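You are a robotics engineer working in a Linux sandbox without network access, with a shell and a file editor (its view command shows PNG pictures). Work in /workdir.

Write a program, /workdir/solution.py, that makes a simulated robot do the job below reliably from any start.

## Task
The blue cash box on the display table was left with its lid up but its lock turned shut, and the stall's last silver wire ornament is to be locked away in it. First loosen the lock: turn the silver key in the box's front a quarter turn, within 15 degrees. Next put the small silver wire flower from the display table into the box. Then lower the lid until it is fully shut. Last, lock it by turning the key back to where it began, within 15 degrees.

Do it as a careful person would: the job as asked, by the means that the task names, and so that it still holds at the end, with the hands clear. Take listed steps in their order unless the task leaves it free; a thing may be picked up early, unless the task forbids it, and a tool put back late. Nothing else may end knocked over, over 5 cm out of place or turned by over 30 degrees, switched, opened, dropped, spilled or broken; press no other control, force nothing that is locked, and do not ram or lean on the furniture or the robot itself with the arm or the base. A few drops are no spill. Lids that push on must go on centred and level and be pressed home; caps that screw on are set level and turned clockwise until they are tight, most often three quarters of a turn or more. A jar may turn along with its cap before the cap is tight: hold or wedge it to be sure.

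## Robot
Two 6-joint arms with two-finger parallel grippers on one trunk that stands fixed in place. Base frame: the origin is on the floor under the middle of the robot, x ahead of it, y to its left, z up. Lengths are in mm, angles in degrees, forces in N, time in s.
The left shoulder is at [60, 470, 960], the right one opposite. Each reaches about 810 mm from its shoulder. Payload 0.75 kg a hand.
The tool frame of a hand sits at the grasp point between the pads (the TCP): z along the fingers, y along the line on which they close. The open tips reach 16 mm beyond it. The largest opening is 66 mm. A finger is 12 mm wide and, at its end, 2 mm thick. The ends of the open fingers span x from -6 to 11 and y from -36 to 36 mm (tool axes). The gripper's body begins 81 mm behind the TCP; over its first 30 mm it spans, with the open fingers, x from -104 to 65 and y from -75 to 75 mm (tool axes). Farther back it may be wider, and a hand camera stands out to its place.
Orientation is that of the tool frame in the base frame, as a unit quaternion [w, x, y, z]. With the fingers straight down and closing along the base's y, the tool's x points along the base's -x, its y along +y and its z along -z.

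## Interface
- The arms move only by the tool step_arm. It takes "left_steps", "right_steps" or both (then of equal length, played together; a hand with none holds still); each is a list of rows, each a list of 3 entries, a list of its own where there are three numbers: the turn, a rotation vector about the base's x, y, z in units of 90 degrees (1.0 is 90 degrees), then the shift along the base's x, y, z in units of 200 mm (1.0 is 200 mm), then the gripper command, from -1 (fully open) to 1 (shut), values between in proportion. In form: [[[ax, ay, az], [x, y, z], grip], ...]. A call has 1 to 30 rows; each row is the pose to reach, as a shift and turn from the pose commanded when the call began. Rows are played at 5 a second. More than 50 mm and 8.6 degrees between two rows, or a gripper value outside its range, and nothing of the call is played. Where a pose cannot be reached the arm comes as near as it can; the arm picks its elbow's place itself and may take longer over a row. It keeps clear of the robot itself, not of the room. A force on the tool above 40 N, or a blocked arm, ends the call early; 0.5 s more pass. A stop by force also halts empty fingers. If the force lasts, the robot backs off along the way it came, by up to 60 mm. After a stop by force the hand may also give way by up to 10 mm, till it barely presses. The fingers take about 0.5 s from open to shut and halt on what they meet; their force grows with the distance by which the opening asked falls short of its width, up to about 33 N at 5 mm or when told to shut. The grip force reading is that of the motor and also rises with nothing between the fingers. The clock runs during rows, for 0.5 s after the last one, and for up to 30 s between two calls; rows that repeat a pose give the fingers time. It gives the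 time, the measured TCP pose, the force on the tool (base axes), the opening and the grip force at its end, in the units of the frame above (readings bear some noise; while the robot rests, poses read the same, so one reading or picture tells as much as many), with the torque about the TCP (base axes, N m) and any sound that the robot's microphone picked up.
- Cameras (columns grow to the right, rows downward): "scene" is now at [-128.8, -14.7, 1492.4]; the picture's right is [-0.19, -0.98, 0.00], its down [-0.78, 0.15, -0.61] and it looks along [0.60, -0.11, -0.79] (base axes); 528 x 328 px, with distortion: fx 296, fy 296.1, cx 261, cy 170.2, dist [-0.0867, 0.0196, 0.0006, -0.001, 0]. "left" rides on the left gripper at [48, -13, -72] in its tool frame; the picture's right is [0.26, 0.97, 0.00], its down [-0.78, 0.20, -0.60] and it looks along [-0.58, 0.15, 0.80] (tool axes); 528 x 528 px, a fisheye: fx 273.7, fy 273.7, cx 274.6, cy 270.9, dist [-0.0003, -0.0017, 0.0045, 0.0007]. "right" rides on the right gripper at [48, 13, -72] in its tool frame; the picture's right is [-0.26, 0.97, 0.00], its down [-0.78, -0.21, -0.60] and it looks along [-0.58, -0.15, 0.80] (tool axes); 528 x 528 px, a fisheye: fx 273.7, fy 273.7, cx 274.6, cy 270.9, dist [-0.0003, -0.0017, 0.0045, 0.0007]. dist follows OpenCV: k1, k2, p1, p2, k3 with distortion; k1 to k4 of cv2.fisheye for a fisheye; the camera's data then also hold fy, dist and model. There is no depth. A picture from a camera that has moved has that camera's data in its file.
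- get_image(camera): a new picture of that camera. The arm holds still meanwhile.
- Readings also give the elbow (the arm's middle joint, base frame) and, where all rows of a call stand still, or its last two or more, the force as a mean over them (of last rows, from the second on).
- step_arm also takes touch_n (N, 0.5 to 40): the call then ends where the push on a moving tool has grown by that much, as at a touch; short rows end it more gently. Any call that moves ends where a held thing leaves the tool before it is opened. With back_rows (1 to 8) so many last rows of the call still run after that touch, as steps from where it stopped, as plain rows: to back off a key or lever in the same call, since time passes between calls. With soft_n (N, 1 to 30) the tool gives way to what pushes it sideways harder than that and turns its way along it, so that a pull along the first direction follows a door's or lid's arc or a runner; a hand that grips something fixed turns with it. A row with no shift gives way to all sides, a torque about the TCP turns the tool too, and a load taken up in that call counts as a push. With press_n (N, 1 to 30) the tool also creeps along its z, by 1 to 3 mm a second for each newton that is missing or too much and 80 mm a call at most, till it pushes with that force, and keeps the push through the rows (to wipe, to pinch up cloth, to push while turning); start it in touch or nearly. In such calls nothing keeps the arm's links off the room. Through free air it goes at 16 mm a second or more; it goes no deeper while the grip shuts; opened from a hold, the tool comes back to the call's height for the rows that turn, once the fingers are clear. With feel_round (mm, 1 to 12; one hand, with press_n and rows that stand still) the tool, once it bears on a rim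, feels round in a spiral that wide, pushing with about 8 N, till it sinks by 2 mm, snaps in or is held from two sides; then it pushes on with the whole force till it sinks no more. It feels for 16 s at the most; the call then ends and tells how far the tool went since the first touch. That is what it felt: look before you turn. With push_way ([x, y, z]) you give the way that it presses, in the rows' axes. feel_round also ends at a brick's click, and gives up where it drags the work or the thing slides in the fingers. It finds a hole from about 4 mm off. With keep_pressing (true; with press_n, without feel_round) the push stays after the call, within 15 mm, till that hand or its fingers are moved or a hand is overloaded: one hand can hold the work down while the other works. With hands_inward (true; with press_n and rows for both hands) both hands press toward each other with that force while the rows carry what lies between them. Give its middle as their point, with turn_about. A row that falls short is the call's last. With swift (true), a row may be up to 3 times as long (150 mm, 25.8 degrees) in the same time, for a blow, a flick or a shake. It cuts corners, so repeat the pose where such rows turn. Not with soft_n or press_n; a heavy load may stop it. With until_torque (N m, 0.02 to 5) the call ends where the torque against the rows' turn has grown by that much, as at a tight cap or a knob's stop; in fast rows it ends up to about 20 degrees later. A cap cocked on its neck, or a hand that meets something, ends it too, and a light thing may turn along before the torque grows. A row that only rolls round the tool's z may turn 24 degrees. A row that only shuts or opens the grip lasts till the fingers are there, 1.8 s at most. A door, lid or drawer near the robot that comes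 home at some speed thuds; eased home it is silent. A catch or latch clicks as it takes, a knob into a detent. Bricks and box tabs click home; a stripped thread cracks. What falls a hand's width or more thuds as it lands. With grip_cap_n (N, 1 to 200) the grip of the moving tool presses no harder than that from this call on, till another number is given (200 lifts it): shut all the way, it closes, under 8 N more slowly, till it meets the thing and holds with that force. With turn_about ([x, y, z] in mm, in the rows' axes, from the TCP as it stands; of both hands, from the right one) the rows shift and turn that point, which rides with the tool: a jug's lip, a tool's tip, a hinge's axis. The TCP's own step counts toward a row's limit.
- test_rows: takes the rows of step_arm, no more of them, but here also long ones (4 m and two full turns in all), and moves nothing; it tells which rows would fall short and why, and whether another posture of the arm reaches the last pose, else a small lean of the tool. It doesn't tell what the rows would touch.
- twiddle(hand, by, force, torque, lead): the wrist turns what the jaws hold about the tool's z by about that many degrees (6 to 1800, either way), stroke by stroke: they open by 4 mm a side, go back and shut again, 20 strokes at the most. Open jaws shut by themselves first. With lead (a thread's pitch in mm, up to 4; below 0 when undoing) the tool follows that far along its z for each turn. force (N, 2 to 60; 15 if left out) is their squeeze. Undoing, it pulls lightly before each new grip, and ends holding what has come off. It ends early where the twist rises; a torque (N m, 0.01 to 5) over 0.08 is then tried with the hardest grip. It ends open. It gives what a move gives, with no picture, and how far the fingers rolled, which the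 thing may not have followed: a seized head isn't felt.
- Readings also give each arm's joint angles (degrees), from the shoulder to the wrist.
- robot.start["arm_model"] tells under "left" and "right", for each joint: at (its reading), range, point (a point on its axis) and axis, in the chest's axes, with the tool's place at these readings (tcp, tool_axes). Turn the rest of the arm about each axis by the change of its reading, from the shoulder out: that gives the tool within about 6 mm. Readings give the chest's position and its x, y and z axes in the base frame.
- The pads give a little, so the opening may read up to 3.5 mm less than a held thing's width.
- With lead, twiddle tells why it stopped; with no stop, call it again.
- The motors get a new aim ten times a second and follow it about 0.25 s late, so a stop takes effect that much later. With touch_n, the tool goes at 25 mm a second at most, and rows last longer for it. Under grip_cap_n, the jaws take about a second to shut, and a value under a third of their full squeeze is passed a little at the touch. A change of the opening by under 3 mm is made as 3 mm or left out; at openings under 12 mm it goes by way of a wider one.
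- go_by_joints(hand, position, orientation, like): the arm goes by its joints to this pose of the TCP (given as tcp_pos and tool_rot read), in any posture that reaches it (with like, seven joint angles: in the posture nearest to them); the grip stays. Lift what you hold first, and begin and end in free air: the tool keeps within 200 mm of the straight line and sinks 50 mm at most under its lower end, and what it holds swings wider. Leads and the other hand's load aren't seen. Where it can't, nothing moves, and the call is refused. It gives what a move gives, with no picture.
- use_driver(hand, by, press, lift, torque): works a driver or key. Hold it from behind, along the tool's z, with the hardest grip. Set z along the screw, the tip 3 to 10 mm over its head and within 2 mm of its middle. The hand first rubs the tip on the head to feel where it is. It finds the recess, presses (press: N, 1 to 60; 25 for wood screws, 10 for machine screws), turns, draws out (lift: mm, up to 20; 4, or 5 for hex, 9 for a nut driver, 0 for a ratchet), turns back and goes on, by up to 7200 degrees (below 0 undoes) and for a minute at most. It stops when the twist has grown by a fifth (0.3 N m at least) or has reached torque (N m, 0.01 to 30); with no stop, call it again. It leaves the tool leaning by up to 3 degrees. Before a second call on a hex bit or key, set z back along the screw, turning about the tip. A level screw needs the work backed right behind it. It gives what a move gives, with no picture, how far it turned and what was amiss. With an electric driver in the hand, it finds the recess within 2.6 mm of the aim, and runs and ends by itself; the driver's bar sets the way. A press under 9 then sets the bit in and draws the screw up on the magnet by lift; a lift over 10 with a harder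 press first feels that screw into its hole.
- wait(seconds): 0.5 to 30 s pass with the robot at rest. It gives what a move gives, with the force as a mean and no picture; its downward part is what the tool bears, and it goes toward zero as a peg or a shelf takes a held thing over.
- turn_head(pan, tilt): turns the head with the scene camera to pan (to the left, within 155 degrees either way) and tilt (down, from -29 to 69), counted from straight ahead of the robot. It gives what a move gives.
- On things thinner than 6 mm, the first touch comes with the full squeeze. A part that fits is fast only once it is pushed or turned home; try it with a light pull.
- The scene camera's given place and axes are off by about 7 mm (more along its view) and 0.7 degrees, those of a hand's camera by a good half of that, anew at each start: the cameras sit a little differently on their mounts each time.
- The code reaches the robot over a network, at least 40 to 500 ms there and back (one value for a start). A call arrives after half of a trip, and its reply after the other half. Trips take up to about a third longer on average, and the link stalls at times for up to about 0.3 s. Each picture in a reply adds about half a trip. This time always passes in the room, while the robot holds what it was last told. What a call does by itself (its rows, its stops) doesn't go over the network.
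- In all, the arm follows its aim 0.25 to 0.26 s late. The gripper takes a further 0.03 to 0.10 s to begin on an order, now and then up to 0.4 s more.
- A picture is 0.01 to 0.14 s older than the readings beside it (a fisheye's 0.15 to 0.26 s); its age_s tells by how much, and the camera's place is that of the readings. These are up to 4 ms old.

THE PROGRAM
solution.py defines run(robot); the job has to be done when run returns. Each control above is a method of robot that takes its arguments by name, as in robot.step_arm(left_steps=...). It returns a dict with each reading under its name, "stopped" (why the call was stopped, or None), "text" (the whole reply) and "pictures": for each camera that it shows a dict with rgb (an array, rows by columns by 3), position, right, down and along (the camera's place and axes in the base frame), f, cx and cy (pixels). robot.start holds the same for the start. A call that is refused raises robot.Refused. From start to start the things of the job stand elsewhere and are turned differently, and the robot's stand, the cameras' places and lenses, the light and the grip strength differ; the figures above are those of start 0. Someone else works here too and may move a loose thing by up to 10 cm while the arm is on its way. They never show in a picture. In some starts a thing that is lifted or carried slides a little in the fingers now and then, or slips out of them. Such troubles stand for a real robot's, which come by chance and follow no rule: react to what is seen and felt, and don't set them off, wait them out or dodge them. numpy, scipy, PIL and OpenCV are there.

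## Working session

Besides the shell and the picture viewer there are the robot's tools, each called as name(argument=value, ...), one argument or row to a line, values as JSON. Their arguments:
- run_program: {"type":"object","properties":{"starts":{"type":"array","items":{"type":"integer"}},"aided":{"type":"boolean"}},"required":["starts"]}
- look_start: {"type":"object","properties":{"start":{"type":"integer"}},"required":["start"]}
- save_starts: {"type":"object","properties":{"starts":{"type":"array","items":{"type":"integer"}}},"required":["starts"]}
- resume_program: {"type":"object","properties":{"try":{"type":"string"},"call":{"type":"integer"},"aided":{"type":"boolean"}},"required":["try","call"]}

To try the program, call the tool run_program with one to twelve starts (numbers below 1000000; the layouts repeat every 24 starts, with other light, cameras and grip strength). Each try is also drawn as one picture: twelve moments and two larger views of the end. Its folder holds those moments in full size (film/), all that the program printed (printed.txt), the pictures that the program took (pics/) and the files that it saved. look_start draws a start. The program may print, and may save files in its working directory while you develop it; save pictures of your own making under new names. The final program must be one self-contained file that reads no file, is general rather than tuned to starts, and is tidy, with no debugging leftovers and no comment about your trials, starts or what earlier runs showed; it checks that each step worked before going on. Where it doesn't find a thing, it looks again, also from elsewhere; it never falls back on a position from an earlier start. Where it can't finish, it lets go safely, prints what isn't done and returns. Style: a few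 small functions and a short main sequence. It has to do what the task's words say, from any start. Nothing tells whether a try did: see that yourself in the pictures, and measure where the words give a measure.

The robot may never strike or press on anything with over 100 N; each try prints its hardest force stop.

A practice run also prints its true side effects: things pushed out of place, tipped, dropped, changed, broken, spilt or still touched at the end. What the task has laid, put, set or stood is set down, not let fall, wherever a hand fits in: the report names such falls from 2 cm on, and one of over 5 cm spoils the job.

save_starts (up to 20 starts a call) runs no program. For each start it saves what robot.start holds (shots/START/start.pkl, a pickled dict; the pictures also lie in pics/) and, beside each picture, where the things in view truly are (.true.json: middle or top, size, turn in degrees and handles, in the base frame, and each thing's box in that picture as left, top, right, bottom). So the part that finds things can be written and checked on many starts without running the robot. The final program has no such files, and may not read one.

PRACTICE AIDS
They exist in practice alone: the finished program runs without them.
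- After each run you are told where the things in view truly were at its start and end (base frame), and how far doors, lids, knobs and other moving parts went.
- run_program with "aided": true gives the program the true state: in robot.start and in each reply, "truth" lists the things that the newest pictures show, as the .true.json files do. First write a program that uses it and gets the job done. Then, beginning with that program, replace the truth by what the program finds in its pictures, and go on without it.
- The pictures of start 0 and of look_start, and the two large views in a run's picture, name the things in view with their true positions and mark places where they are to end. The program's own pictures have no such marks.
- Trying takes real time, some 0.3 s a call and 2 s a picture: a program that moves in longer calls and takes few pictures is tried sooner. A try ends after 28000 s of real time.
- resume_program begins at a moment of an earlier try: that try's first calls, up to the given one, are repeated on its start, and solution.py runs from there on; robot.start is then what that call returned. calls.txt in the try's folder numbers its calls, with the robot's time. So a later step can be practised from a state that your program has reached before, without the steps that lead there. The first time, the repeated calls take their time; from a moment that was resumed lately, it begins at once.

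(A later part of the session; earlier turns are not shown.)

View /workdir/view/a.png

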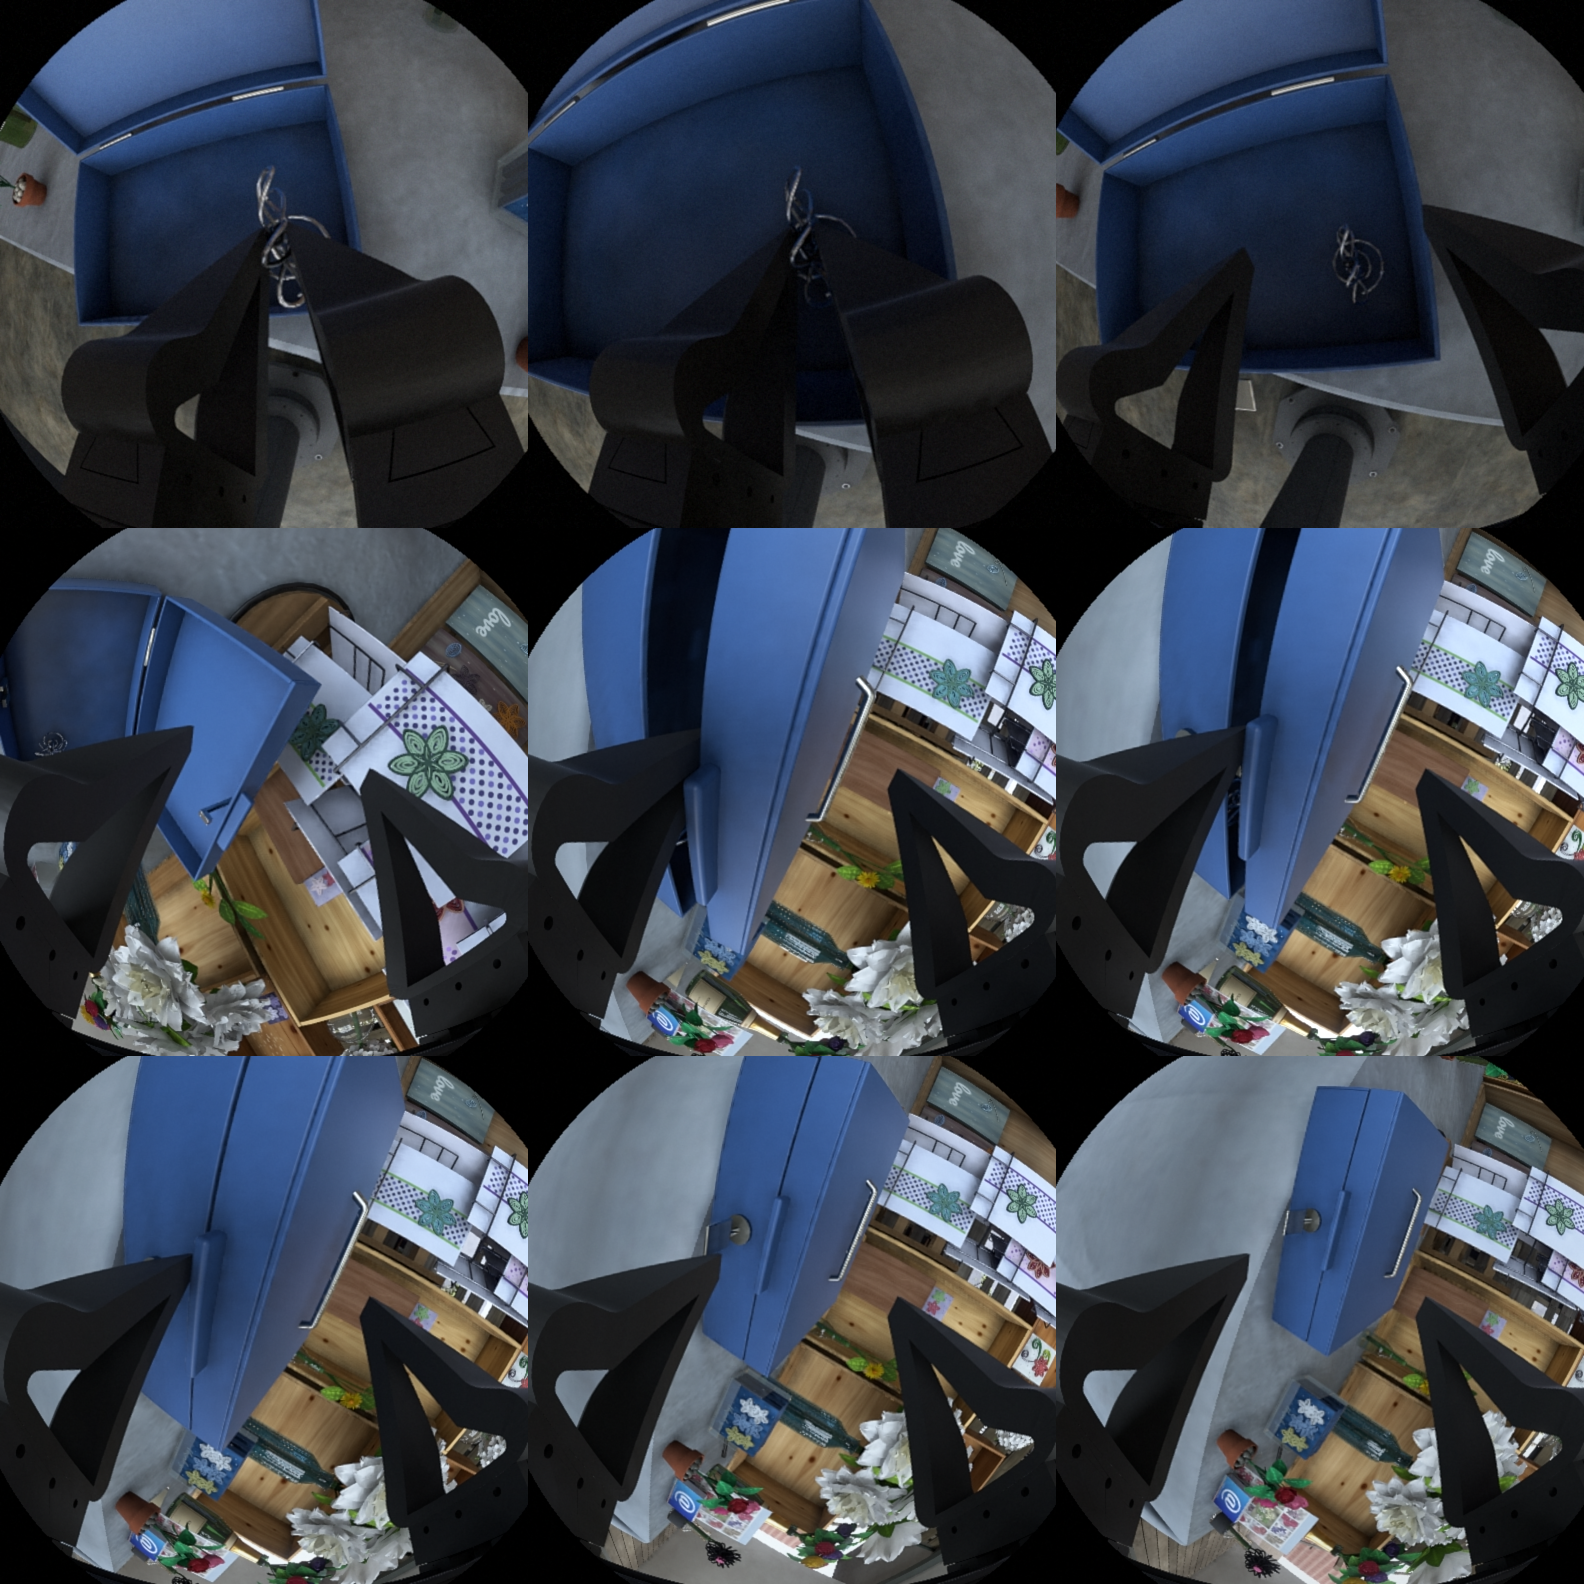

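run_program(
  starts=[48,50,51,52,53,54,55,56,57,58,60,71],
  aided=true,
)

```text
start 48: the program ran to its end; ended at 157 s after 99 calls; force stops 0; side effects: wire flower was dropped, not set down; wire flower was let fall 7 cm into its place; picture: runs/016_start48/film.png
truly, at the start (base frame, mm): cash box key middle [514.0, 16.0, 774.0], turned to 0.0 degrees (shut 0.0, open 90.0); wire flower middle [524.0, -147.0, 762.0], turned 106.0 degrees; cash box middle [591.0, 59.0, 768.0], turned -60.0 degrees; cash box lid middle [703.0, 123.0, 874.0], turned to 105.0 degrees (shut 0.0, open 105.0); potted pink roses middle [538.0, -300.0, 814.0], turned -90.0 degrees
truly, at the end (base frame, mm): cash box key middle [513.0, 17.0, 768.0], turned to 89.2 degrees (shut 0.0, open 90.0); wire flower middle [657.0, 51.0, 752.0], turned 104.0 degrees; cash box middle [592.0, 58.0, 768.0], turned -60.0 degrees; cash box lid middle [703.0, 123.0, 874.0], turned to 105.0 degrees (shut 0.0, open 105.0); potted pink roses middle [538.0, -300.0, 814.0], turned -90.0 degrees; potted scarlet roses middle [585.0, 359.0, 813.0], turned -90.0 degrees; contact card bundle middle [562.0, -439.0, 773.0], turned -104.0 degrees; black loop flower middle [564.0, -563.0, 836.0], turned -89.0 degrees; picture sign middle [614.0, -452.0, 826.0], turned -104.0 degrees; business card stand middle [562.0, -439.0, 760.0], turned -104.0 degrees
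truly, parts that move: cash box key turns from 0 (shut) to 90 (open) degrees: 0 at the start, 0 to 89.2 on the way, 89.2 at the end; cash box lid turns from 0 (shut) to 105 (open) degrees: 105 at the start, 105 to 105 on the way, 105 at the end; card spinner carousel turns from 0 (shut) to 360 (open) degrees: 0 at the start, 0 to 0 on the way, 0 at the end
8] r step_arm  box-rel [-249.2  -55.2  248.1] q [  54.   12.   95.  -30.   51. -120.] w 65.8 0.0 F [10. 14.  0.] M [ 0.3 -0.   0.1]  
  [140.7] r go_by_joints  box-rel [-447.9 -161.7  303.2] q [ 38. -14. 108.   0.  87.  37.] w 65.8 0.0 F [10.  9.  5.] M [ 0.1 -0.3  0. ]  
  [141.8] r step_arm {'grip_cap_n': 200} box-rel [-448.4 -161.8  303. ] q [ 38. -14. 108.   0.  87.  37.] w 65.8 0.0 F [11.  8.  3.] M [ 0.1 -0.3  0. ]  
  [145.1] l go_by_joints  box-rel [  5.7 256.2 198.2] q [  28.    4.  117.  -23.   28. -145.] w 65.8 0.0 F [ 1. -2.  6.] M [0.3 0.3 0.1]  
  photo 21
    TRUTH {'ox key': [89.2], 'flower': [[657.0, 51.0, 752.0], 104.0, 116], 'sh box': [[592.0, 58.0, 768.0], -60.0, 0], 'ox lid': [105.0], ' roses': [[583.0, 646.0, 815.0], -90.0, 0]}
    fit [  9.1 -12.3  -5.   -0.6  -1.    3.7] 123 0.87
  > find_flower None
  [146.7] l step_arm  box-rel [ 21.5 318.2 206.8] q [  22.   -4.  128.  -22.   21. -145.] w 65.8 0.0 F [12. -8. -1.] M [0.2 0.3 0.1]  
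  photo 22
    TRUTH {'ox key': [89.2], 'flower': [[657.0, 51.0, 752.0], 104.0, 116], 'sh box': [[592.0, 58.0, 768.0], -60.0, 0], 'ox lid': [105.0], ' roses': [[583.0, 646.0, 815.0], -90.0, 0]}
    fit [-0.1 -1.3  0.4  0.1  0.3  0.2] 145 0.86
  > find_flower None
  [148.8] l step_arm  box-rel [  5.9 196.8 191.5] q [  35.   14.  106.  -30.   32. -129.] w 65.8 0.1 F [-11.  10.  -1.] M [-0.2 -0.2 -0.2]  
  photo 23
    TRUTH {'ox key': [89.2], 'flower': [[657.0, 51.0, 752.0], 104.0, 116], 'sh box': [[592.0, 58.0, 768.0], -60.0, 0], 'ox lid': [105.0], ' roses': [[538.0, -300.0, 814.0], -90.0, 0]}
    fit [-1.1  1.3  1.7 -0.5 -0.7 -0.4] 111 0.78
  > find_flower None
  [150.9] l step_arm  box-rel [-80.8 240.7 249.9] q [  46.   -4.  117.  -32.   42. -120.] w 65.8 0.0 F [11. -9.  0.] M [-0.4 -0.1 -0.2]  
  [153.8] l go_by_joints  box-rel [-153.7  358.2  298.9] q [ 38. -14. 109.  -0.  87.  37.] w 65.8 0.2 F [ 0. -1. -8.] M [-0.2 -0.4 -0.1]  
  [154.8] l step_arm {'grip_cap_n': 200} box-rel [-153.5  358.3  299.3] q [ 38. -14. 109.  -0.  87.  37.] w 65.8 0.0 F [-0. -2. -8.] M [-0.2 -0.4 -0.1]  
putting the flower in: the flower is nowhere to be seen
  [155.9] l step_arm {'grip_cap_n': 200} box-rel [-153.4  357.9  299.5] q [ 38. -14. 109.  -0.  87.  37.] w 65.8 0.1 F [ 0. -1. -8.] M [-0.2 -0.4 -0.1]  
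  [157.0] r step_arm {'grip_cap_n': 200} box-rel [-450.6 -162.5  303. ] q [ 38. -14. 108.   0.  87.  37.] w 65.8 0.0 F [5. 5. 0.] M [ 0.1 -0.1  0. ]  
Not done: putting the flower in, shutting the lid, locking the box

start 50: the program ran to its end; ended at 146 s after 112 calls; force stops 0; side effects: none; picture: runs/016_start50/film.png
truly, at the start (base frame, mm): cash box key middle [502.0, 67.0, 774.0], turned to 0.0 degrees (shut 0.0, open 90.0); wire flower middle [587.0, -133.0, 762.0], turned 22.0 degrees; cash box middle [586.0, 95.0, 768.0], turned -70.0 degrees; cash box lid middle [707.0, 139.0, 874.0], turned to 105.0 degrees (shut 0.0, open 105.0); potted pink roses middle [538.0, -250.0, 814.0], turned -90.0 degrees
truly, at the end (base frame, mm): cash box key middle [504.0, 65.0, 774.0], turned to 0.0 degrees (shut 0.0, open 90.0); cash box middle [588.0, 94.0, 768.0], turned -69.0 degrees; cash box lid middle [584.0, 93.0, 816.0], turned to -0.0 degrees (shut 0.0, open 105.0); potted pink roses middle [538.0, -250.0, 814.0], turned -90.0 degrees; black loop flower middle [563.0, -513.0, 836.0], turned -89.0 degrees; contact card bundle middle [561.0, -389.0, 773.0], turned -104.0 degrees; picture sign middle [614.0, -402.0, 826.0], turned -104.0 degrees; potted scarlet roses middle [585.0, 409.0, 813.0], turned -90.0 degrees; business card stand middle [561.0, -389.0, 760.0], turned -104.0 degrees
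truly, parts that move: cash box key turns from 0 (shut) to 90 (open) degrees: 0 at the start, 0 to 90 on the way, 0 at the end; cash box lid turns from 0 (shut) to 105 (open) degrees: 105 at the start, -0 to 105 on the way, -0 at the end; card spinner carousel turns from 0 (shut) to 360 (open) degrees: 0 at the start, 0 to 0 on the way, 0 at the end
], 34.0, 0], 'sh box': [[586.0, 95.0, 768.0], -70.0, 0], 'ox lid': [-0.0], ' roses': [[585.0, 409.0, 813.0], -90.0, 0]}
    fit [-9.8  7.4  6.7  4.6  0.9 -0. ] 67 0.65
  [124.9] l step_arm  box-rel [-120.    -0.7   34.3] q [ 59.  60.  63. -55.  63.  24.] w 30.0 0.0 F [ 12. -20. -11.] M [0.2 0.1 0.3]  
  [125.9] l step_arm  box-rel [-120.    -0.5   37.6] q [ 59.  59.  64. -56.  63.  24.] w 30.0 0.1 F [ 11. -17.  -9.] M [-0.1  0.1  0. ]  
  [128.7] l step_arm {'grip_cap_n': 15} box-rel [-120.8   -1.1   38.7] q [ 59.  59.  64. -56.  63.  24.] w 10.6 15.5 F [  9. -13.  -2.] M [ 0.2 -0.1  0.1]  
  [132.0] l step_arm {'until_torque': 0.4} box-rel [-125.5   -1.3   36.5] q [ 59.  59.  64. -54.  63. -44.] w 4.6 13.1 F [-5.  5. -1.] M [-0.2 -0.1 -0.4]  
  [133.6] l step_arm {'until_torque': 0.4} box-rel [-125.4   -1.1   36.5] q [ 59.  59.  64. -54.  63. -52.] w 3.6 14.5 F [-6.  8.  0.] M [-0.2 -0.  -0.4]  
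  [135.1] l step_arm {'until_torque': 0.4} box-rel [-125.4   -0.6   35.6] q [ 59.  59.  64. -54.  63. -60.] w 2.6 15.7 F [  6. -14.  -2.] M [0.2 0.  0.2]  
  [136.1] l step_arm {'until_torque': 0.4} box-rel [-125.3   -0.2   35.6] q [ 59.  59.  64. -54.  62. -67.] w 2.3 14.1 F [-2. -3. -0.] M [-0.2 -0.1 -0.1]  ['heard: click']
  [137.3] l step_arm {'grip_cap_n': 200} box-rel [-123.2    0.2   36. ] q [ 59.  59.  64. -54.  62. -67.] w 30.4 0.1 F [ 4. -8. -7.] M [ 0.2 -0.1  0.1]  
  [138.5] l step_arm  box-rel [-150.3   -2.2   64.5] q [ 62.  55.  66. -52.  66. -67.] w 30.4 0.1 F [ 11. -19. -10.] M [-0.2 -0.  -0.3]  
  [139.7] l step_arm {'grip_cap_n': 200} box-rel [-151.6   -0.2   64.4] q [ 62.  54.  67. -52.  66. -67.] w 66.0 0.0 F [  8. -16.  -8.] M [ 0.2 -0.   0.1]  
  photo 26
    TRUTH {'ox key': [0.0], 'flower': [[578.0, 3.0, 764.0], 35.0, 0], 'sh box': [[588.0, 94.0, 768.0], -69.0, 0], 'ox lid': [-0.0], ' roses': [[585.0, 409.0, 813.0], -90.0, 0]}
    fit [-0.8 -2.  -0.6 -1.4  0.6  0.4] 120 0.83
  [141.4] l step_arm  box-rel [-176.2    5.   175.7] q [ 64.  42.  67. -49.  74. -75.] w 66.0 0.0 F [ 0. -0. -8.] M [-0.2 -0.2 -0.2]  
  [143.6] l go_by_joints  box-rel [-200.3  294.3  303.4] q [ 38. -14. 108.  -0.  87.  38.] w 66.0 0.0 F [10. -8.  2.] M [-0.1 -0.4 -0.1]  
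  [144.6] l step_arm {'grip_cap_n': 200} box-rel [-200.7  294.7  303.2] q [ 38. -14. 108.  -0.  87.  38.] w 66.0 0.0 F [ 9. -8.  3.] M [-0.1 -0.4 -0. ]  
  [145.6] r step_arm {'grip_cap_n': 200} box-rel [-406.7 -265.9  305. ] q [ 38. -14. 108.  -0.  87.  38.] w 65.7 0.0 F [3. 2. 1.] M [ 0.  0. -0.]

start 51: the program ran to its end; ended at 142 s after 103 calls; force stops 0; side effects: wire flower was dropped, not set down; wire flower was let fall 6 cm into its place; picture: runs/016_start51/film.png
truly, at the start (base frame, mm): cash box key middle [500.0, 27.0, 774.0], turned to 0.0 degrees (shut 0.0, open 90.0); wire flower middle [533.0, -164.0, 762.0], turned 12.0 degrees; cash box middle [582.0, 60.0, 768.0], turned -66.0 degrees; cash box lid middle [700.0, 112.0, 874.0], turned to 105.0 degrees (shut 0.0, open 105.0)
truly, at the end (base frame, mm): cash box key middle [498.0, 29.0, 768.0], turned to 89.3 degrees (shut 0.0, open 90.0); wire flower middle [597.0, 6.0, 764.0], turned 34.0 degrees; cash box middle [582.0, 60.0, 768.0], turned -66.0 degrees; cash box lid middle [700.0, 112.0, 874.0], turned to 105.0 degrees (shut 0.0, open 105.0); potted pink roses middle [538.0, -350.0, 814.0], turned -90.0 degrees; potted scarlet roses middle [585.0, 309.0, 813.0], turned -90.0 degrees; contact card bundle middle [561.0, -489.0, 773.0], turned -104.0 degrees; picture sign middle [614.0, -502.0, 826.0], turned -104.0 degrees; business card stand middle [561.0, -489.0, 760.0], turned -104.0 degrees; black loop flower middle [563.0, -613.0, 836.0], turned -89.0 degrees
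truly, parts that move: cash box key turns from 0 (shut) to 90 (open) degrees: 0 at the start, 0 to 89.3 on the way, 89.3 at the end; cash box lid turns from 0 (shut) to 105 (open) degrees: 105 at the start, 105 to 105 on the way, 105 at the end; card spinner carousel turns from 0 (shut) to 360 (open) degrees: 0 at the start, 0 to 0 on the way, 0 at the end
0.  0.2]  
  [125.3] r go_by_joints  box-rel [-437.7 -215.1  302.5] q [ 38. -14. 108.  -0.  87.  37.] w 66.0 0.0 F [10. 10.  3.] M [ 0.2 -0.4  0. ]  
  [126.3] r step_arm {'grip_cap_n': 200} box-rel [-438.  -215.2  302.4] q [ 38. -14. 108.  -0.  87.  37.] w 66.0 0.1 F [11.  9.  2.] M [ 0.2 -0.4  0.1]  
  [129.4] l go_by_joints  box-rel [-35.3 258.7 199.7] q [  28.    3.  117.  -22.   28. -145.] w 65.7 0.1 F [ 1. -2.  8.] M [0.1 0.4 0.2]  
  photo 21
    TRUTH {'ox key': [89.3], 'flower': [[597.0, 6.0, 764.0], 34.0, 0], 'sh box': [[582.0, 60.0, 768.0], -66.0, 0], 'ox lid': [105.0], ' roses': [[538.0, -350.0, 814.0], -90.0, 0]}
    fit [ 24.  -31.   10.   -0.7  -3.6  -0.8] 120 0.9
  locate True (array([602.4,  70.9, 740. ]), np.float64(22.9)) 105.0
    fit [ 24.1 -31.2  10.   -0.7  -3.6  -0.8] 120 0.9
  > find_flower None
  [132.3] l step_arm  box-rel [-26.5 323.4 205.7] q [  26.   -8.  132.  -32.   20. -138.] w 65.7 0.1 F [15. -8. -0.] M [0.2 0.3 0.2]  
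  photo 22
    TRUTH {'ox key': [89.3], 'flower': [[597.0, 6.0, 764.0], 34.0, 0], 'sh box': [[582.0, 60.0, 768.0], -66.0, 0], 'ox lid': [105.0], ' roses': [[538.0, -350.0, 814.0], -90.0, 0]}
    fit [-1.3 -3.3 -0.2  0.6  0.6 -0. ] 137 0.89
  > find_flower None
  [134.3] l step_arm  box-rel [-29.2 198.  192.7] q [  40.   12.  110.  -38.   30. -123.] w 65.7 0.1 F [-10.  11.  -0.] M [-0.2 -0.2 -0.3]  
  photo 23
    TRUTH {'ox key': [89.3], 'flower': [[597.0, 6.0, 764.0], 34.0, 0], 'sh box': [[582.0, 60.0, 768.0], -66.0, 0], 'ox lid': [105.0], ' roses': [[583.0, 596.0, 815.0], -90.0, 0]}
    fit [-2.7 -0.3  3.3  0.  -0.6  0.1] 122 0.82
  > find_flower None
  [136.2] l step_arm  box-rel [-118.1  235.4  246.1] q [  51.   -6.  120.  -38.   42. -116.] w 65.7 0.1 F [ 12. -12.  -1.] M [-0.3 -0.1 -0.2]  
  [138.9] l go_by_joints  box-rel [-208.4  336.3  297.7] q [ 38. -14. 109.  -0.  87.  37.] w 65.7 0.0 F [  1.  -2. -10.] M [-0.2 -0.4 -0.1]  
  [139.9] l step_arm {'grip_cap_n': 200} box-rel [-208.3  336.2  298.1] q [ 38. -14. 109.  -0.  87.  37.] w 65.7 0.0 F [ 2. -2. -9.] M [-0.2 -0.4 -0.1]  
putting the flower in: the flower is nowhere to be seen
  [140.9] l step_arm {'grip_cap_n': 200} box-rel [-208.1  336.2  298.5] q [ 38. -14. 109.  -0.  87.  37.] w 65.7 0.1 F [ 2. -3. -8.] M [-0.2 -0.4 -0.1]  
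  [142.0] r step_arm {'grip_cap_n': 200} box-rel [-440.3 -216.2  302.6] q [ 38. -14. 109.  -0.  87.  37.] w 66.0 0.1 F [ 5.  5. -0.] M [ 0.  -0.2  0. ]  
Not done: putting the flower in, shutting the lid, locking the box

start 52: the program ran to its end; ended at 219 s after 182 calls; force stops 0; side effects: none; picture: runs/016_start52/film.png
truly, at the start (base frame, mm): cash box key middle [494.0, 61.0, 774.0], turned to 0.0 degrees (shut 0.0, open 90.0); wire flower middle [554.0, -190.0, 762.0], turned -104.0 degrees; cash box middle [582.0, 74.0, 768.0], turned -80.0 degrees; cash box lid middle [709.0, 97.0, 874.0], turned to 105.0 degrees (shut 0.0, open 105.0); potted pink roses middle [538.0, -300.0, 814.0], turned -90.0 degrees
truly, at the end (base frame, mm): cash box key middle [528.0, 17.0, 768.0], turned to 89.8 degrees (shut 0.0, open 90.0); cash box middle [613.0, 44.0, 768.0], turned -70.0 degrees; cash box lid middle [609.0, 42.0, 816.0], turned to -0.0 degrees (shut 0.0, open 105.0); potted pink roses middle [538.0, -300.0, 814.0], turned -90.0 degrees; potted scarlet roses middle [585.0, 359.0, 813.0], turned -90.0 degrees; black loop flower middle [564.0, -563.0, 836.0], turned -89.0 degrees; contact card bundle middle [562.0, -439.0, 773.0], turned -104.0 degrees; picture sign middle [614.0, -452.0, 826.0], turned -104.0 degrees; business card stand middle [562.0, -439.0, 760.0], turned -104.0 degrees
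truly, parts that move: cash box key turns from 0 (shut) to 90 (open) degrees: 0 at the start, 0 to 89.8 on the way, 89.8 at the end; cash box lid turns from 0 (shut) to 105 (open) degrees: 105 at the start, -0 to 105 on the way, -0 at the end; card spinner carousel turns from 0 (shut) to 360 (open) degrees: 0 at the start, 0 to 0 on the way, 0 at the end
.1 0.3]  
  [206.4] l step_arm  box-rel [-173.3   26.9   80. ] q [ 63.  48.  78. -66.  45.  20.] w 30.0 0.0 F [-9. 15.  6.] M [ 0.2 -0.   0.4]  
  photo 38
    TRUTH {'ox key': [89.8], 'flower': [[631.0, -32.0, 764.0], 26.0, 0], 'sh box': [[613.0, 44.0, 768.0], -69.0, 0], 'ox lid': [-0.0], ' roses': [[585.0, 359.0, 813.0], -90.0, 0]}
    fit [-3.3  2.2 -9.9  0.7  1.   1.2] 99 0.76
  [207.5] l step_arm  box-rel [-171.2   26.9   81.5] q [ 62.  48.  79. -69.  44.  23.] w 30.0 0.0 F [ 2. -6.  5.] M [ 0.2 -0.   0.4]  
  [208.4] l step_arm  box-rel [-142.8   13.5   54.5] q [ 59.  54.  72. -69.  41.  22.] w 30.0 0.1 F [-11.  17.   7.] M [ 0.3 -0.2  0.3]  
  photo 39
    TRUTH {'ox key': [89.8], 'flower': [[631.0, -32.0, 764.0], 26.0, 0], 'sh box': [[613.0, 44.0, 768.0], -69.0, 0], 'ox lid': [-0.0], ' roses': [[585.0, 359.0, 813.0], -90.0, 0]}
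    fit [ 9.3 -4.7  1.1 -0.3 -2.5  0.2] 84 0.62
  [209.4] l step_arm  box-rel [-143.7   12.8   53.9] q [ 60.  56.  66. -64.  45.  17.] w 30.0 0.0 F [-10.  19.   7.] M [-0.2  0.  -0.3]  
  [210.4] l step_arm  box-rel [-121.8    6.7   36.2] q [ 58.  61.  60. -63.  45.  14.] w 30.0 0.0 F [-13.  19.   7.] M [ 0.3 -0.1  0.3]  
  photo 40
    TRUTH {'ox key': [89.8], 'flower': [[631.0, -32.0, 764.0], 26.0, 0], 'sh box': [[613.0, 44.0, 768.0], -69.0, 0], 'ox lid': [-0.0], ' roses': [[585.0, 359.0, 813.0], -90.0, 0]}
    fit [ 0.8 -0.7  2.1 -0.3 -0.3 -0.5] 46 0.57
  locate True (array([623. ,  49.8, 740. ]), np.float64(21.8)) 0.0
    fit [ 0.2 -0.5  1.8 -0.1 -0.1 -0.8] 48 0.59
  [212.5] l step_arm {'grip_cap_n': 200} box-rel [-120.8    6.3   36.5] q [ 58.  61.  60. -63.  45.  13.] w 30.0 0.0 F [-12.  18.   8.] M [ 0.2 -0.1  0.1]  
  [213.7] l step_arm  box-rel [-148.5   16.7   61.2] q [ 61.  55.  67. -63.  47.  16.] w 30.0 0.1 F [ 13. -20. -10.] M [-0.3  0.2 -0.3]  
locking the box: the left hand's camera does not find the box
  [215.3] l step_arm  box-rel [-219.6   42.6  174.4] q [ 68.  38.  77. -57.  56.  12.] w 30.0 0.0 F [  8. -20.  -6.] M [-0.2 -0.  -0.4]  
  [217.2] l go_by_joints  box-rel [-223.7  356.3  303.2] q [ 38. -14. 108.  -0.  87.  38.] w 30.0 0.1 F [ 11. -10.   4.] M [-0.2 -0.4 -0. ]  
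  [218.3] l step_arm {'grip_cap_n': 200} box-rel [-224.1  357.3  302.8] q [ 38. -14. 108.   0.  87.  38.] w 65.9 0.0 F [ 11. -10.   5.] M [ 0.1 -0.1  0. ]  
  [219.3] r step_arm {'grip_cap_n': 200} box-rel [-448.4 -197.4  305.2] q [ 38. -14. 108.   0.  87.  37.] w 65.9 0.1 F [ 0.  0. -0.] M [-0.  -0.  -0.1]  
Not done: locking the box

start 53: the program ran to its end; ended at 161 s after 126 calls; force stops 0; side effects: none; picture: runs/016_start53/film.png
truly, at the start (base frame, mm): cash box key middle [502.0, 117.0, 774.0], turned to 0.0 degrees (shut 0.0, open 90.0); wire flower middle [620.0, -60.0, 762.0], turned 110.0 degrees; cash box middle [586.0, 145.0, 768.0], turned -70.0 degrees; cash box lid middle [707.0, 189.0, 874.0], turned to 105.0 degrees (shut 0.0, open 105.0); potted scarlet roses middle [585.0, 459.0, 813.0], turned -90.0 degrees; green flower card middle [775.0, 339.0, 1019.0], turned -90.0 degrees; pink flower card middle [799.0, 281.0, 1107.0], turned -90.0 degrees; purple flower card middle [775.0, 339.0, 1220.0], turned -90.0 degrees; potted pink roses middle [538.0, -200.0, 814.0], turned -90.0 degrees; big colourful bouquet middle [722.0, 598.0, 1005.0], turned -90.0 degrees
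truly, at the end (base frame, mm): cash box key middle [502.0, 112.0, 774.0], turned to 0.0 degrees (shut 0.0, open 90.0); cash box middle [585.0, 143.0, 768.0], turned -68.0 degrees; cash box lid middle [582.0, 141.0, 816.0], turned to -0.0 degrees (shut 0.0, open 105.0); black loop flower middle [563.0, -463.0, 836.0], turned -89.0 degrees; potted pink roses middle [538.0, -200.0, 814.0], turned -91.0 degrees; contact card bundle middle [561.0, -339.0, 773.0], turned -104.0 degrees; picture sign middle [614.0, -352.0, 826.0], turned -104.0 degrees; potted scarlet roses middle [585.0, 459.0, 813.0], turned -90.0 degrees
truly, parts that move: cash box key turns from 0 (shut) to 90 (open) degrees: 0 at the start, 0 to 89.8 on the way, 0 at the end; cash box lid turns from 0 (shut) to 105 (open) degrees: 105 at the start, -0 to 105 on the way, -0 at the end; card spinner carousel turns from 0 (shut) to 360 (open) degrees: 0 at the start, 0 to 0 on the way, 0 at the end
.  56.  25.] w 29.5 0.0 F [-10.  13.   7.] M [0.2 0.  0.3]  
  photo 29
    TRUTH {'ox key': [89.7], 'flower': [[594.0, 62.0, 764.0], -144.0, 0], 'sh box': [[584.0, 143.0, 768.0], -69.0, 0], 'ox lid': [-0.0], ' roses': [[585.0, 459.0, 813.0], -90.0, 0]}
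    fit [-0.1  6.2  3.   3.9 -1.   0. ] 68 0.67
  [141.3] l step_arm  box-rel [-123.2   -0.    37.4] q [ 58.  53.  77. -66.  59.  29.] w 29.5 0.2 F [-8. 16.  6.] M [-0.2  0.2 -0.2]  
  [144.1] l step_arm {'grip_cap_n': 15} box-rel [-120.7   -1.4   40.1] q [ 58.  54.  77. -67.  60.  29.] w 12.0 13.5 F [-7. 13.  8.] M [-0.1 -0.3 -0.3]  
  [147.4] l step_arm {'until_torque': 0.4} box-rel [-127.3   -1.9   36.6] q [ 59.  54.  76. -64.  60. -39.] w 5.2 15.2 F [-13.  17.   6.] M [-0.2 -0.  -0.5]  
  [148.9] l step_arm {'until_torque': 0.4} box-rel [-126.9   -2.    36.2] q [ 59.  54.  76. -64.  60. -47.] w 4.0 15.8 F [-3. -1.  2.] M [ 0.  -0.1 -0.1]  
  [150.2] l step_arm {'until_torque': 0.4} box-rel [-126.9   -1.7   36. ] q [ 58.  54.  76. -64.  60. -55.] w 3.0 16.0 F [-4.  2.  4.] M [-0.2  0.  -0.3]  
  [151.3] l step_arm {'until_torque': 0.4} box-rel [-126.9   -0.9   35.5] q [ 58.  54.  76. -64.  60. -62.] w 2.2 13.6 F [-2. -9.  1.] M [ 0.1 -0.2  0.3]  ['heard: click']
  [152.9] l step_arm {'grip_cap_n': 200} box-rel [-127.    -0.9   35.7] q [ 58.  54.  76. -64.  60. -62.] w 30.2 0.0 F [-3.  6.  2.] M [-0.2  0.1 -0.2]  
  [154.1] l step_arm  box-rel [-153.1   -0.3   61.4] q [ 62.  50.  78. -62.  63. -63.] w 30.2 0.0 F [ 10. -16. -10.] M [-0.2  0.  -0.3]  
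  [155.2] l step_arm {'grip_cap_n': 200} box-rel [-153.5    2.2   61.5] q [ 62.  50.  79. -62.  63. -63.] w 66.0 0.1 F [ 10. -16.  -8.] M [0.1 0.1 0.2]  
  photo 30
    TRUTH {'ox key': [0.0], 'flower': [[596.0, 62.0, 764.0], -143.0, 0], 'sh box': [[585.0, 143.0, 768.0], -68.0, 0], 'ox lid': [-0.0], ' roses': [[585.0, 459.0, 813.0], -90.0, 0]}
    fit [-0.9  0.1  3.3 -0.4  0.6  0.6] 100 0.79
  [156.8] l step_arm  box-rel [-185.9   10.8  170.1] q [ 65.  35.  82. -57.  71. -71.] w 66.0 0.0 F [  8. -17.  -4.] M [-0.1 -0.1 -0.3]  
  [159.0] l go_by_joints  box-rel [-219.6  244.9  303.2] q [ 38. -14. 108.  -0.  87.  37.] w 66.0 0.1 F [10. -9.  4.] M [-0.1 -0.4 -0. ]  
  [160.0] l step_arm {'grip_cap_n': 200} box-rel [-219.8  245.1  303.1] q [ 38. -14. 108.  -0.  87.  37.] w 66.0 0.0 F [10. -9.  2.] M [-0.1 -0.3 -0.1]  
  [160.9] r step_arm {'grip_cap_n': 200} box-rel [-447.8 -307.6  304.9] q [ 38. -15. 109.   0.  87.  38.] w 66.0 0.1 F [2. 2. 0.] M [ 0.  0. -0.]

start 54: the program ran to its end; ended at 141 s after 97 calls; force stops 0; side effects: wire flower was dropped, not set down; wire flower was let fall 10 cm into its place; picture: runs/016_start54/film.png
truly, at the start (base frame, mm): wire flower middle [594.0, -158.0, 762.0], turned 78.0 degrees; cash box middle [578.0, 87.0, 768.0], turned -75.0 degrees; cash box lid middle [702.0, 121.0, 874.0], turned to 105.0 degrees (shut 0.0, open 105.0); potted pink roses middle [538.0, -250.0, 814.0], turned -90.0 degrees
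truly, at the end (base frame, mm): cash box key middle [491.0, 67.0, 768.0], turned to 89.4 degrees (shut 0.0, open 90.0); wire flower middle [542.0, 81.0, 753.0], turned 75.0 degrees; cash box middle [578.0, 86.0, 768.0], turned -74.0 degrees; cash box lid middle [702.0, 121.0, 874.0], turned to 105.0 degrees (shut 0.0, open 105.0); potted pink roses middle [538.0, -250.0, 814.0], turned -90.0 degrees; black loop flower middle [563.0, -513.0, 836.0], turned -89.0 degrees; contact card bundle middle [561.0, -389.0, 773.0], turned -104.0 degrees; picture sign middle [614.0, -402.0, 826.0], turned -104.0 degrees; potted scarlet roses middle [585.0, 409.0, 813.0], turned -90.0 degrees; business card stand middle [561.0, -389.0, 760.0], turned -104.0 degrees
truly, parts that move: cash box lid turns from 0 (shut) to 105 (open) degrees: 105 at the start, 105 to 105 on the way, 105 at the end; cash box key turns from 0 (shut) to 90 (open) degrees: 0 at the start, 0 to 89.4 on the way, 89.4 at the end; card spinner carousel turns from 0 (shut) to 360 (open) degrees: 0 at the start, 0 to 0 on the way, 0 at the end
M [0.3 0.  0.1]  
  [123.7] r go_by_joints  box-rel [-402.7 -270.2  303.1] q [ 38. -14. 108.  -0.  87.  37.] w 65.7 0.1 F [10.  9.  3.] M [ 0.1 -0.3  0.1]  
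  [124.7] r step_arm {'grip_cap_n': 200} box-rel [-403.1 -270.4  303. ] q [ 38. -14. 108.  -0.  87.  37.] w 65.7 0.0 F [9. 8. 3.] M [ 0.1 -0.2  0. ]  
  [127.9] l go_by_joints  box-rel [-67.3 250.5 199. ] q [  28.    4.  117.  -22.   28. -145.] w 66.1 0.0 F [ 1. -3.  7.] M [0.1 0.3 0.2]  
  photo 19
    TRUTH {'ox key': [89.4], 'flower': [[542.0, 81.0, 753.0], 75.0, 115], 'sh box': [[578.0, 86.0, 768.0], -74.0, 0], 'ox lid': [105.0], ' roses': [[538.0, -250.0, 814.0], -90.0, 0]}
    fit [27.4 20.   9.8  0.3  1.   1.8] 112 0.74
  locate True (array([599.9,  68.1, 740. ]), np.float64(15.2)) 105.0
    fit [27.2 19.9  9.9  0.3  1.   1.8] 115 0.76
  > find_flower None
  [131.1] l step_arm  box-rel [-68.9 316.8 208.6] q [  15.   -9.  132.   -6.   23. -168.] w 66.1 0.1 F [13. -4.  1.] M [0.1 0.4 0. ]  
  photo 20
    TRUTH {'ox key': [89.4], 'flower': [[542.0, 81.0, 753.0], 75.0, 115], 'sh box': [[578.0, 86.0, 768.0], -74.0, 0], 'ox lid': [105.0], ' roses': [[583.0, 696.0, 815.0], -90.0, 0]}
    fit [ 4.3 -2.3 -2.2  0.4 -1.   0.7] 142 0.86
  > find_flower None
  [133.2] l step_arm  box-rel [-52.5 193.2 190.8] q [  32.    8.  115.  -26.   27. -136.] w 66.1 0.0 F [-11.   9.  -1.] M [-0.3 -0.2 -0.1]  
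  photo 21
    TRUTH {'ox key': [89.4], 'flower': [[542.0, 81.0, 753.0], 75.0, 115], 'sh box': [[578.0, 86.0, 768.0], -74.0, 0], 'ox lid': [105.0], ' roses': [[538.0, -250.0, 814.0], -90.0, 0]}
    fit [-8.2  3.4  2.5 -0.7  1.7 -0.7] 117 0.76
  > find_flower None
  [135.1] l step_arm  box-rel [-146.3  214.6  247.5] q [  42.  -10.  124.  -28.   38. -128.] w 66.1 0.1 F [11. -8. -0.] M [-0.3 -0.1 -0.1]  
  [138.1] l go_by_joints  box-rel [-248.8  307.6  298.5] q [ 38. -14. 109.   0.  87.  37.] w 66.1 0.0 F [ -0.  -0. -10.] M [-0.2 -0.3 -0.1]  
  [139.1] l step_arm {'grip_cap_n': 200} box-rel [-248.7  307.5  299. ] q [ 38. -14. 109.   0.  87.  37.] w 66.1 0.1 F [ 0. -1. -9.] M [-0.2 -0.3 -0.1]  
putting the flower in: the flower is nowhere to be seen
  [140.2] l step_arm {'grip_cap_n': 200} box-rel [-248.7  307.5  299.2] q [ 38. -14. 109.   0.  87.  37.] w 66.1 0.1 F [-0. -0. -8.] M [-0.2 -0.3 -0.1]  
  [141.2] r step_arm {'grip_cap_n': 200} box-rel [-404.8 -271.2  303.1] q [ 38. -14. 109.  -0.  87.  37.] w 65.7 0.0 F [ 4.  4. -0.] M [ 0.  -0.1  0. ]  
Not done: putting the flower in, shutting the lid, locking the box

start 55: the program ran to its end; ended at 158 s after 124 calls; force stops 0; side effects: none; picture: runs/016_start55/film.png
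truly, at the start (base frame, mm): cash box key middle [502.0, 67.0, 774.0], turned to 0.0 degrees (shut 0.0, open 90.0); wire flower middle [588.0, -96.0, 762.0], turned 151.0 degrees; cash box middle [586.0, 95.0, 768.0], turned -70.0 degrees; cash box lid middle [707.0, 139.0, 874.0], turned to 105.0 degrees (shut 0.0, open 105.0); potted pink roses middle [538.0, -250.0, 814.0], turned -90.0 degrees
truly, at the end (base frame, mm): cash box key middle [506.0, 63.0, 774.0], turned to 0.0 degrees (shut 0.0, open 90.0); cash box middle [590.0, 94.0, 768.0], turned -68.0 degrees; cash box lid middle [586.0, 93.0, 816.0], turned to -0.0 degrees (shut 0.0, open 105.0); potted pink roses middle [538.0, -250.0, 814.0], turned -90.0 degrees; black loop flower middle [563.0, -513.0, 836.0], turned -89.0 degrees; contact card bundle middle [561.0, -389.0, 773.0], turned -104.0 degrees; picture sign middle [614.0, -402.0, 826.0], turned -104.0 degrees; potted scarlet roses middle [585.0, 409.0, 813.0], turned -90.0 degrees; business card stand middle [561.0, -389.0, 760.0], turned -104.0 degrees
truly, parts that move: cash box key turns from 0 (shut) to 90 (open) degrees: 0 at the start, 0 to 89.7 on the way, 0 at the end; cash box lid turns from 0 (shut) to 105 (open) degrees: 105 at the start, -0 to 105 on the way, -0 at the end; card spinner carousel turns from 0 (shut) to 360 (open) degrees: 0 at the start, 0 to 0 on the way, 0 at the end
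0], 'sh box': [[585.0, 95.0, 768.0], -70.0, 0], 'ox lid': [-0.0], ' roses': [[585.0, 409.0, 813.0], -90.0, 0]}
    fit [ 5.9 -3.2 -1.5 -1.8 -0.6 -0.1] 65 0.69
  [137.7] l step_arm  box-rel [-123.3    0.2   35.1] q [ 60.  61.  60. -57.  65.  22.] w 30.0 0.0 F [-10.  19.   6.] M [-0.2 -0.  -0.3]  
  [138.5] l step_arm  box-rel [-122.4   -1.3   38. ] q [ 60.  61.  59. -56.  65.  21.] w 30.0 0.0 F [-5.  8. -1.] M [-0.3  0.1 -0.3]  
  [140.9] l step_arm {'grip_cap_n': 15} box-rel [-121.9   -1.2   38.9] q [ 60.  61.  59. -56.  66.  21.] w 11.4 12.9 F [ 3. -7.  0.] M [ 0.3 -0.2  0.2]  
  [143.9] l step_arm {'until_torque': 0.4} box-rel [-126.9   -0.7   34.7] q [ 60.  61.  59. -54.  65. -46.] w 5.4 15.1 F [-9. 12.  0.] M [-0.1 -0.1 -0.2]  
  [145.4] l step_arm {'until_torque': 0.4} box-rel [-126.4   -0.6   34.3] q [ 60.  61.  59. -54.  65. -55.] w 4.1 14.9 F [-6.  7.  1.] M [ 0.2 -0.1  0. ]  
  [147.0] l step_arm {'until_torque': 0.4} box-rel [-126.3   -0.1   32. ] q [ 60.  61.  59. -54.  65. -63.] w 2.8 14.3 F [-9. 12. -0.] M [ 0.  -0.1 -0.2]  
  [148.0] l step_arm {'until_torque': 0.4} box-rel [-126.2    0.4   31.9] q [ 60.  61.  60. -54.  65. -69.] w 2.4 14.4 F [  5. -18.   0.] M [ 0.1 -0.1  0.5]  ['heard: click']
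  [149.2] l step_arm {'grip_cap_n': 200} box-rel [-123.2    1.8   32. ] q [ 60.  61.  60. -54.  65. -71.] w 30.4 0.1 F [ 0. -1. -4.] M [ 0.  -0.   0.1]  
  [150.5] l step_arm  box-rel [-153.1   -1.8   61.7] q [ 63.  57.  62. -53.  68. -70.] w 30.4 0.0 F [ 12. -20. -10.] M [-0.2 -0.1 -0.4]  
  [151.7] l step_arm {'grip_cap_n': 200} box-rel [-153.2   -1.    62.6] q [ 63.  57.  62. -53.  68. -70.] w 66.0 0.0 F [ 11. -20.  -9.] M [-0.  -0.1 -0.1]  
  photo 29
    TRUTH {'ox key': [0.0], 'flower': [[582.0, -2.0, 764.0], -140.0, 0], 'sh box': [[590.0, 94.0, 768.0], -68.0, 0], 'ox lid': [-0.0], ' roses': [[585.0, 409.0, 813.0], -90.0, 0]}
    fit [-1.  -0.2 -0.  -0.7 -0.2  0.8] 116 0.85
  [153.7] l step_arm  box-rel [-186.8    7.   172.6] q [ 66.  44.  65. -50.  76. -76.] w 66.0 0.1 F [ 11. -20.  -4.] M [-0.3 -0.1 -0.4]  
  [155.9] l go_by_joints  box-rel [-208.9  285.7  302.8] q [ 38. -14. 108.  -0.  87.  37.] w 66.0 0.1 F [10. -9.  2.] M [-0.2 -0.4 -0.1]  
  [157.0] l step_arm {'grip_cap_n': 200} box-rel [-209.2  286.4  302.7] q [ 38. -14. 108.  -0.  87.  38.] w 66.0 0.1 F [ 8. -8.  1.] M [-0.2 -0.3  0. ]  
  [158.0] r step_arm {'grip_cap_n': 200} box-rel [-423.8 -271.9  305. ] q [ 38. -15. 109.   0.  87.  38.] w 65.6 0.1 F [ 1.  1. -1.] M [ 0.  0. -0.]

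start 56: the program ran to its end; ended at 162 s after 120 calls; force stops 0; side effects: none; picture: runs/016_start56/film.png
truly, at the start (base frame, mm): cash box key middle [502.0, 67.0, 774.0], turned to 0.0 degrees (shut 0.0, open 90.0); wire flower middle [569.0, -119.0, 762.0], turned 74.0 degrees; cash box middle [586.0, 95.0, 768.0], turned -70.0 degrees; cash box lid middle [707.0, 139.0, 874.0], turned to 105.0 degrees (shut 0.0, open 105.0); potted pink roses middle [538.0, -250.0, 814.0], turned -90.0 degrees
truly, at the end (base frame, mm): cash box key middle [504.0, 64.0, 774.0], turned to 0.0 degrees (shut 0.0, open 90.0); cash box middle [587.0, 94.0, 768.0], turned -69.0 degrees; cash box lid middle [584.0, 92.0, 816.0], turned to -0.0 degrees (shut 0.0, open 105.0); potted pink roses middle [538.0, -250.0, 814.0], turned -90.0 degrees; black loop flower middle [563.0, -513.0, 836.0], turned -89.0 degrees; contact card bundle middle [561.0, -389.0, 773.0], turned -104.0 degrees; picture sign middle [614.0, -402.0, 826.0], turned -104.0 degrees; potted scarlet roses middle [585.0, 409.0, 813.0], turned -90.0 degrees; business card stand middle [561.0, -389.0, 760.0], turned -104.0 degrees
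truly, parts that move: cash box key turns from 0 (shut) to 90 (open) degrees: 0 at the start, 0 to 90 on the way, 0 at the end; cash box lid turns from 0 (shut) to 105 (open) degrees: 105 at the start, -0 to 105 on the way, -0 at the end; card spinner carousel turns from 0 (shut) to 360 (open) degrees: 0 at the start, 0 to 0 on the way, 0 at the end
.  18.] w 29.9 0.0 F [-15.  20.   7.] M [0.3 0.  0.5]  
  photo 28
    TRUTH {'ox key': [89.7], 'flower': [[581.0, 4.0, 764.0], -139.0, 0], 'sh box': [[586.0, 94.0, 768.0], -70.0, 0], 'ox lid': [-0.0], ' roses': [[585.0, 409.0, 813.0], -90.0, 0]}
    fit [-7.   7.6  2.7  5.9  0.6 -0. ] 107 0.8
  [141.6] l step_arm  box-rel [-122.6   -1.5   37.2] q [ 61.  59.  64. -59.  62.  26.] w 29.9 0.1 F [ 4. -5.  3.] M [-0.4  0.1 -0.3]  
  [144.4] l step_arm {'grip_cap_n': 15} box-rel [-121.2    0.1   37.7] q [ 61.  59.  64. -60.  62.  26.] w 10.5 14.7 F [ 4. -6.  3.] M [ 0.1 -0.2  0.1]  
  [147.8] l step_arm {'until_torque': 0.4} box-rel [-128.    -0.1   35.3] q [ 61.  59.  64. -57.  62. -42.] w 4.8 13.0 F [-14.  23.   7.] M [-0.3 -0.  -0.5]  
  [149.3] l step_arm {'until_torque': 0.4} box-rel [-127.9   -0.1   35. ] q [ 61.  59.  64. -57.  62. -50.] w 4.1 14.5 F [-4. -3.  3.] M [ 0.2 -0.1  0.4]  
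  [150.8] l step_arm {'until_torque': 0.4} box-rel [-127.2   -0.3   34.5] q [ 61.  59.  64. -57.  62. -58.] w 3.1 15.2 F [  3. -14.   1.] M [0.4 0.  0.3]  
  [151.8] l step_arm {'until_torque': 0.4} box-rel [-127.1    0.    34.4] q [ 61.  59.  64. -57.  62. -65.] w 2.4 13.4 F [-4.  0.  3.] M [-0.3 -0.2 -0.2]  ['heard: click']
  [153.0] l step_arm {'grip_cap_n': 200} box-rel [-125.     0.5   33.9] q [ 61.  59.  64. -57.  62. -66.] w 30.3 0.0 F [-2.  2.  0.] M [ 0.2 -0.1  0.1]  
  [154.2] l step_arm  box-rel [-152.5   -2.7   62.4] q [ 64.  56.  65. -55.  65. -66.] w 30.3 0.0 F [ 12. -21. -10.] M [-0.3  0.  -0.4]  
  [155.5] l step_arm {'grip_cap_n': 200} box-rel [-153.    -0.    63.3] q [ 64.  55.  65. -55.  66. -66.] w 66.0 0.1 F [  6. -13.  -8.] M [ 0.1 -0.   0. ]  
  photo 29
    TRUTH {'ox key': [0.0], 'flower': [[583.0, 4.0, 764.0], -139.0, 0], 'sh box': [[587.0, 94.0, 768.0], -69.0, 0], 'ox lid': [-0.0], ' roses': [[585.0, 409.0, 813.0], -90.0, 0]}
    fit [-0.3 -0.6  1.  -0.6  1.4  0. ] 124 0.88
  [157.3] l step_arm  box-rel [-194.3   11.5  175.1] q [ 68.  41.  70. -52.  74. -72.] w 66.0 0.1 F [ 10. -22.  -4.] M [-0.3 -0.1 -0.3]  
  [159.5] l go_by_joints  box-rel [-212.2  300.8  303.6] q [ 38. -14. 108.  -0.  87.  37.] w 66.0 0.0 F [10. -9.  4.] M [-0.2 -0.4 -0. ]  
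  [160.5] l step_arm {'grip_cap_n': 200} box-rel [-212.4  301.2  303.4] q [ 38. -14. 108.  -0.  87.  37.] w 66.0 0.1 F [10. -9.  4.] M [-0.2 -0.4 -0.1]  
  [161.5] r step_arm {'grip_cap_n': 200} box-rel [-428.1 -256.4  304.3] q [ 38. -14. 108.   0.  87.  37.] w 66.0 0.0 F [ 2.  1. -1.] M [-0.1 -0.   0. ]

start 57: the program ran to its end; ended at 148 s after 90 calls; force stops 0; side effects: wire flower was dropped, not set down; wire flower was let fall 10 cm into its place; picture: runs/016_start57/film.png
truly, at the start (base frame, mm): cash box key middle [508.0, 77.0, 774.0], turned to 0.0 degrees (shut 0.0, open 90.0); wire flower middle [559.0, -94.0, 762.0], turned 92.0 degrees; cash box middle [593.0, 103.0, 768.0], turned -72.0 degrees; cash box lid middle [715.0, 144.0, 874.0], turned to 105.0 degrees (shut 0.0, open 105.0)
truly, at the end (base frame, mm): cash box key middle [506.0, 80.0, 768.0], turned to 89.5 degrees (shut 0.0, open 90.0); wire flower middle [557.0, 68.0, 764.0], turned 84.0 degrees; cash box middle [592.0, 104.0, 768.0], turned -72.0 degrees; cash box lid middle [714.0, 144.0, 874.0], turned to 105.0 degrees (shut 0.0, open 105.0); potted pink roses middle [538.0, -250.0, 814.0], turned -90.0 degrees; black loop flower middle [563.0, -513.0, 836.0], turned -89.0 degrees; contact card bundle middle [561.0, -389.0, 773.0], turned -104.0 degrees; picture sign middle [614.0, -402.0, 826.0], turned -104.0 degrees; potted scarlet roses middle [585.0, 409.0, 813.0], turned -90.0 degrees; business card stand middle [561.0, -389.0, 760.0], turned -104.0 degrees
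truly, parts that move: cash box key turns from 0 (shut) to 90 (open) degrees: 0 at the start, 0 to 89.5 on the way, 89.5 at the end; cash box lid turns from 0 (shut) to 105 (open) degrees: 105 at the start, 105 to 105 on the way, 105 at the end; card spinner carousel turns from 0 (shut) to 360 (open) degrees: 0 at the start, 0 to 0 on the way, 0 at the end
[ 0.2 -0.2  0.1]  
  photo 18
    TRUTH {'ox key': [89.5], 'flower': [[557.0, 68.0, 764.0], 84.0, 0], 'sh box': [[592.0, 104.0, 768.0], -72.0, 0], 'ox lid': [105.0], ' roses': [[585.0, 409.0, 813.0], -90.0, 0]}
    fit [-0.7 -4.2 -1.9 -0.6  0.7  0.2] 126 0.81
  > find_flower None
  [127.3] r step_arm  box-rel [-241.9  -93.8  247.1] q [  60.   20.   84.  -31.   57. -117.] w 66.0 0.0 F [10. 17.  0.] M [ 0.3 -0.   0.2]  
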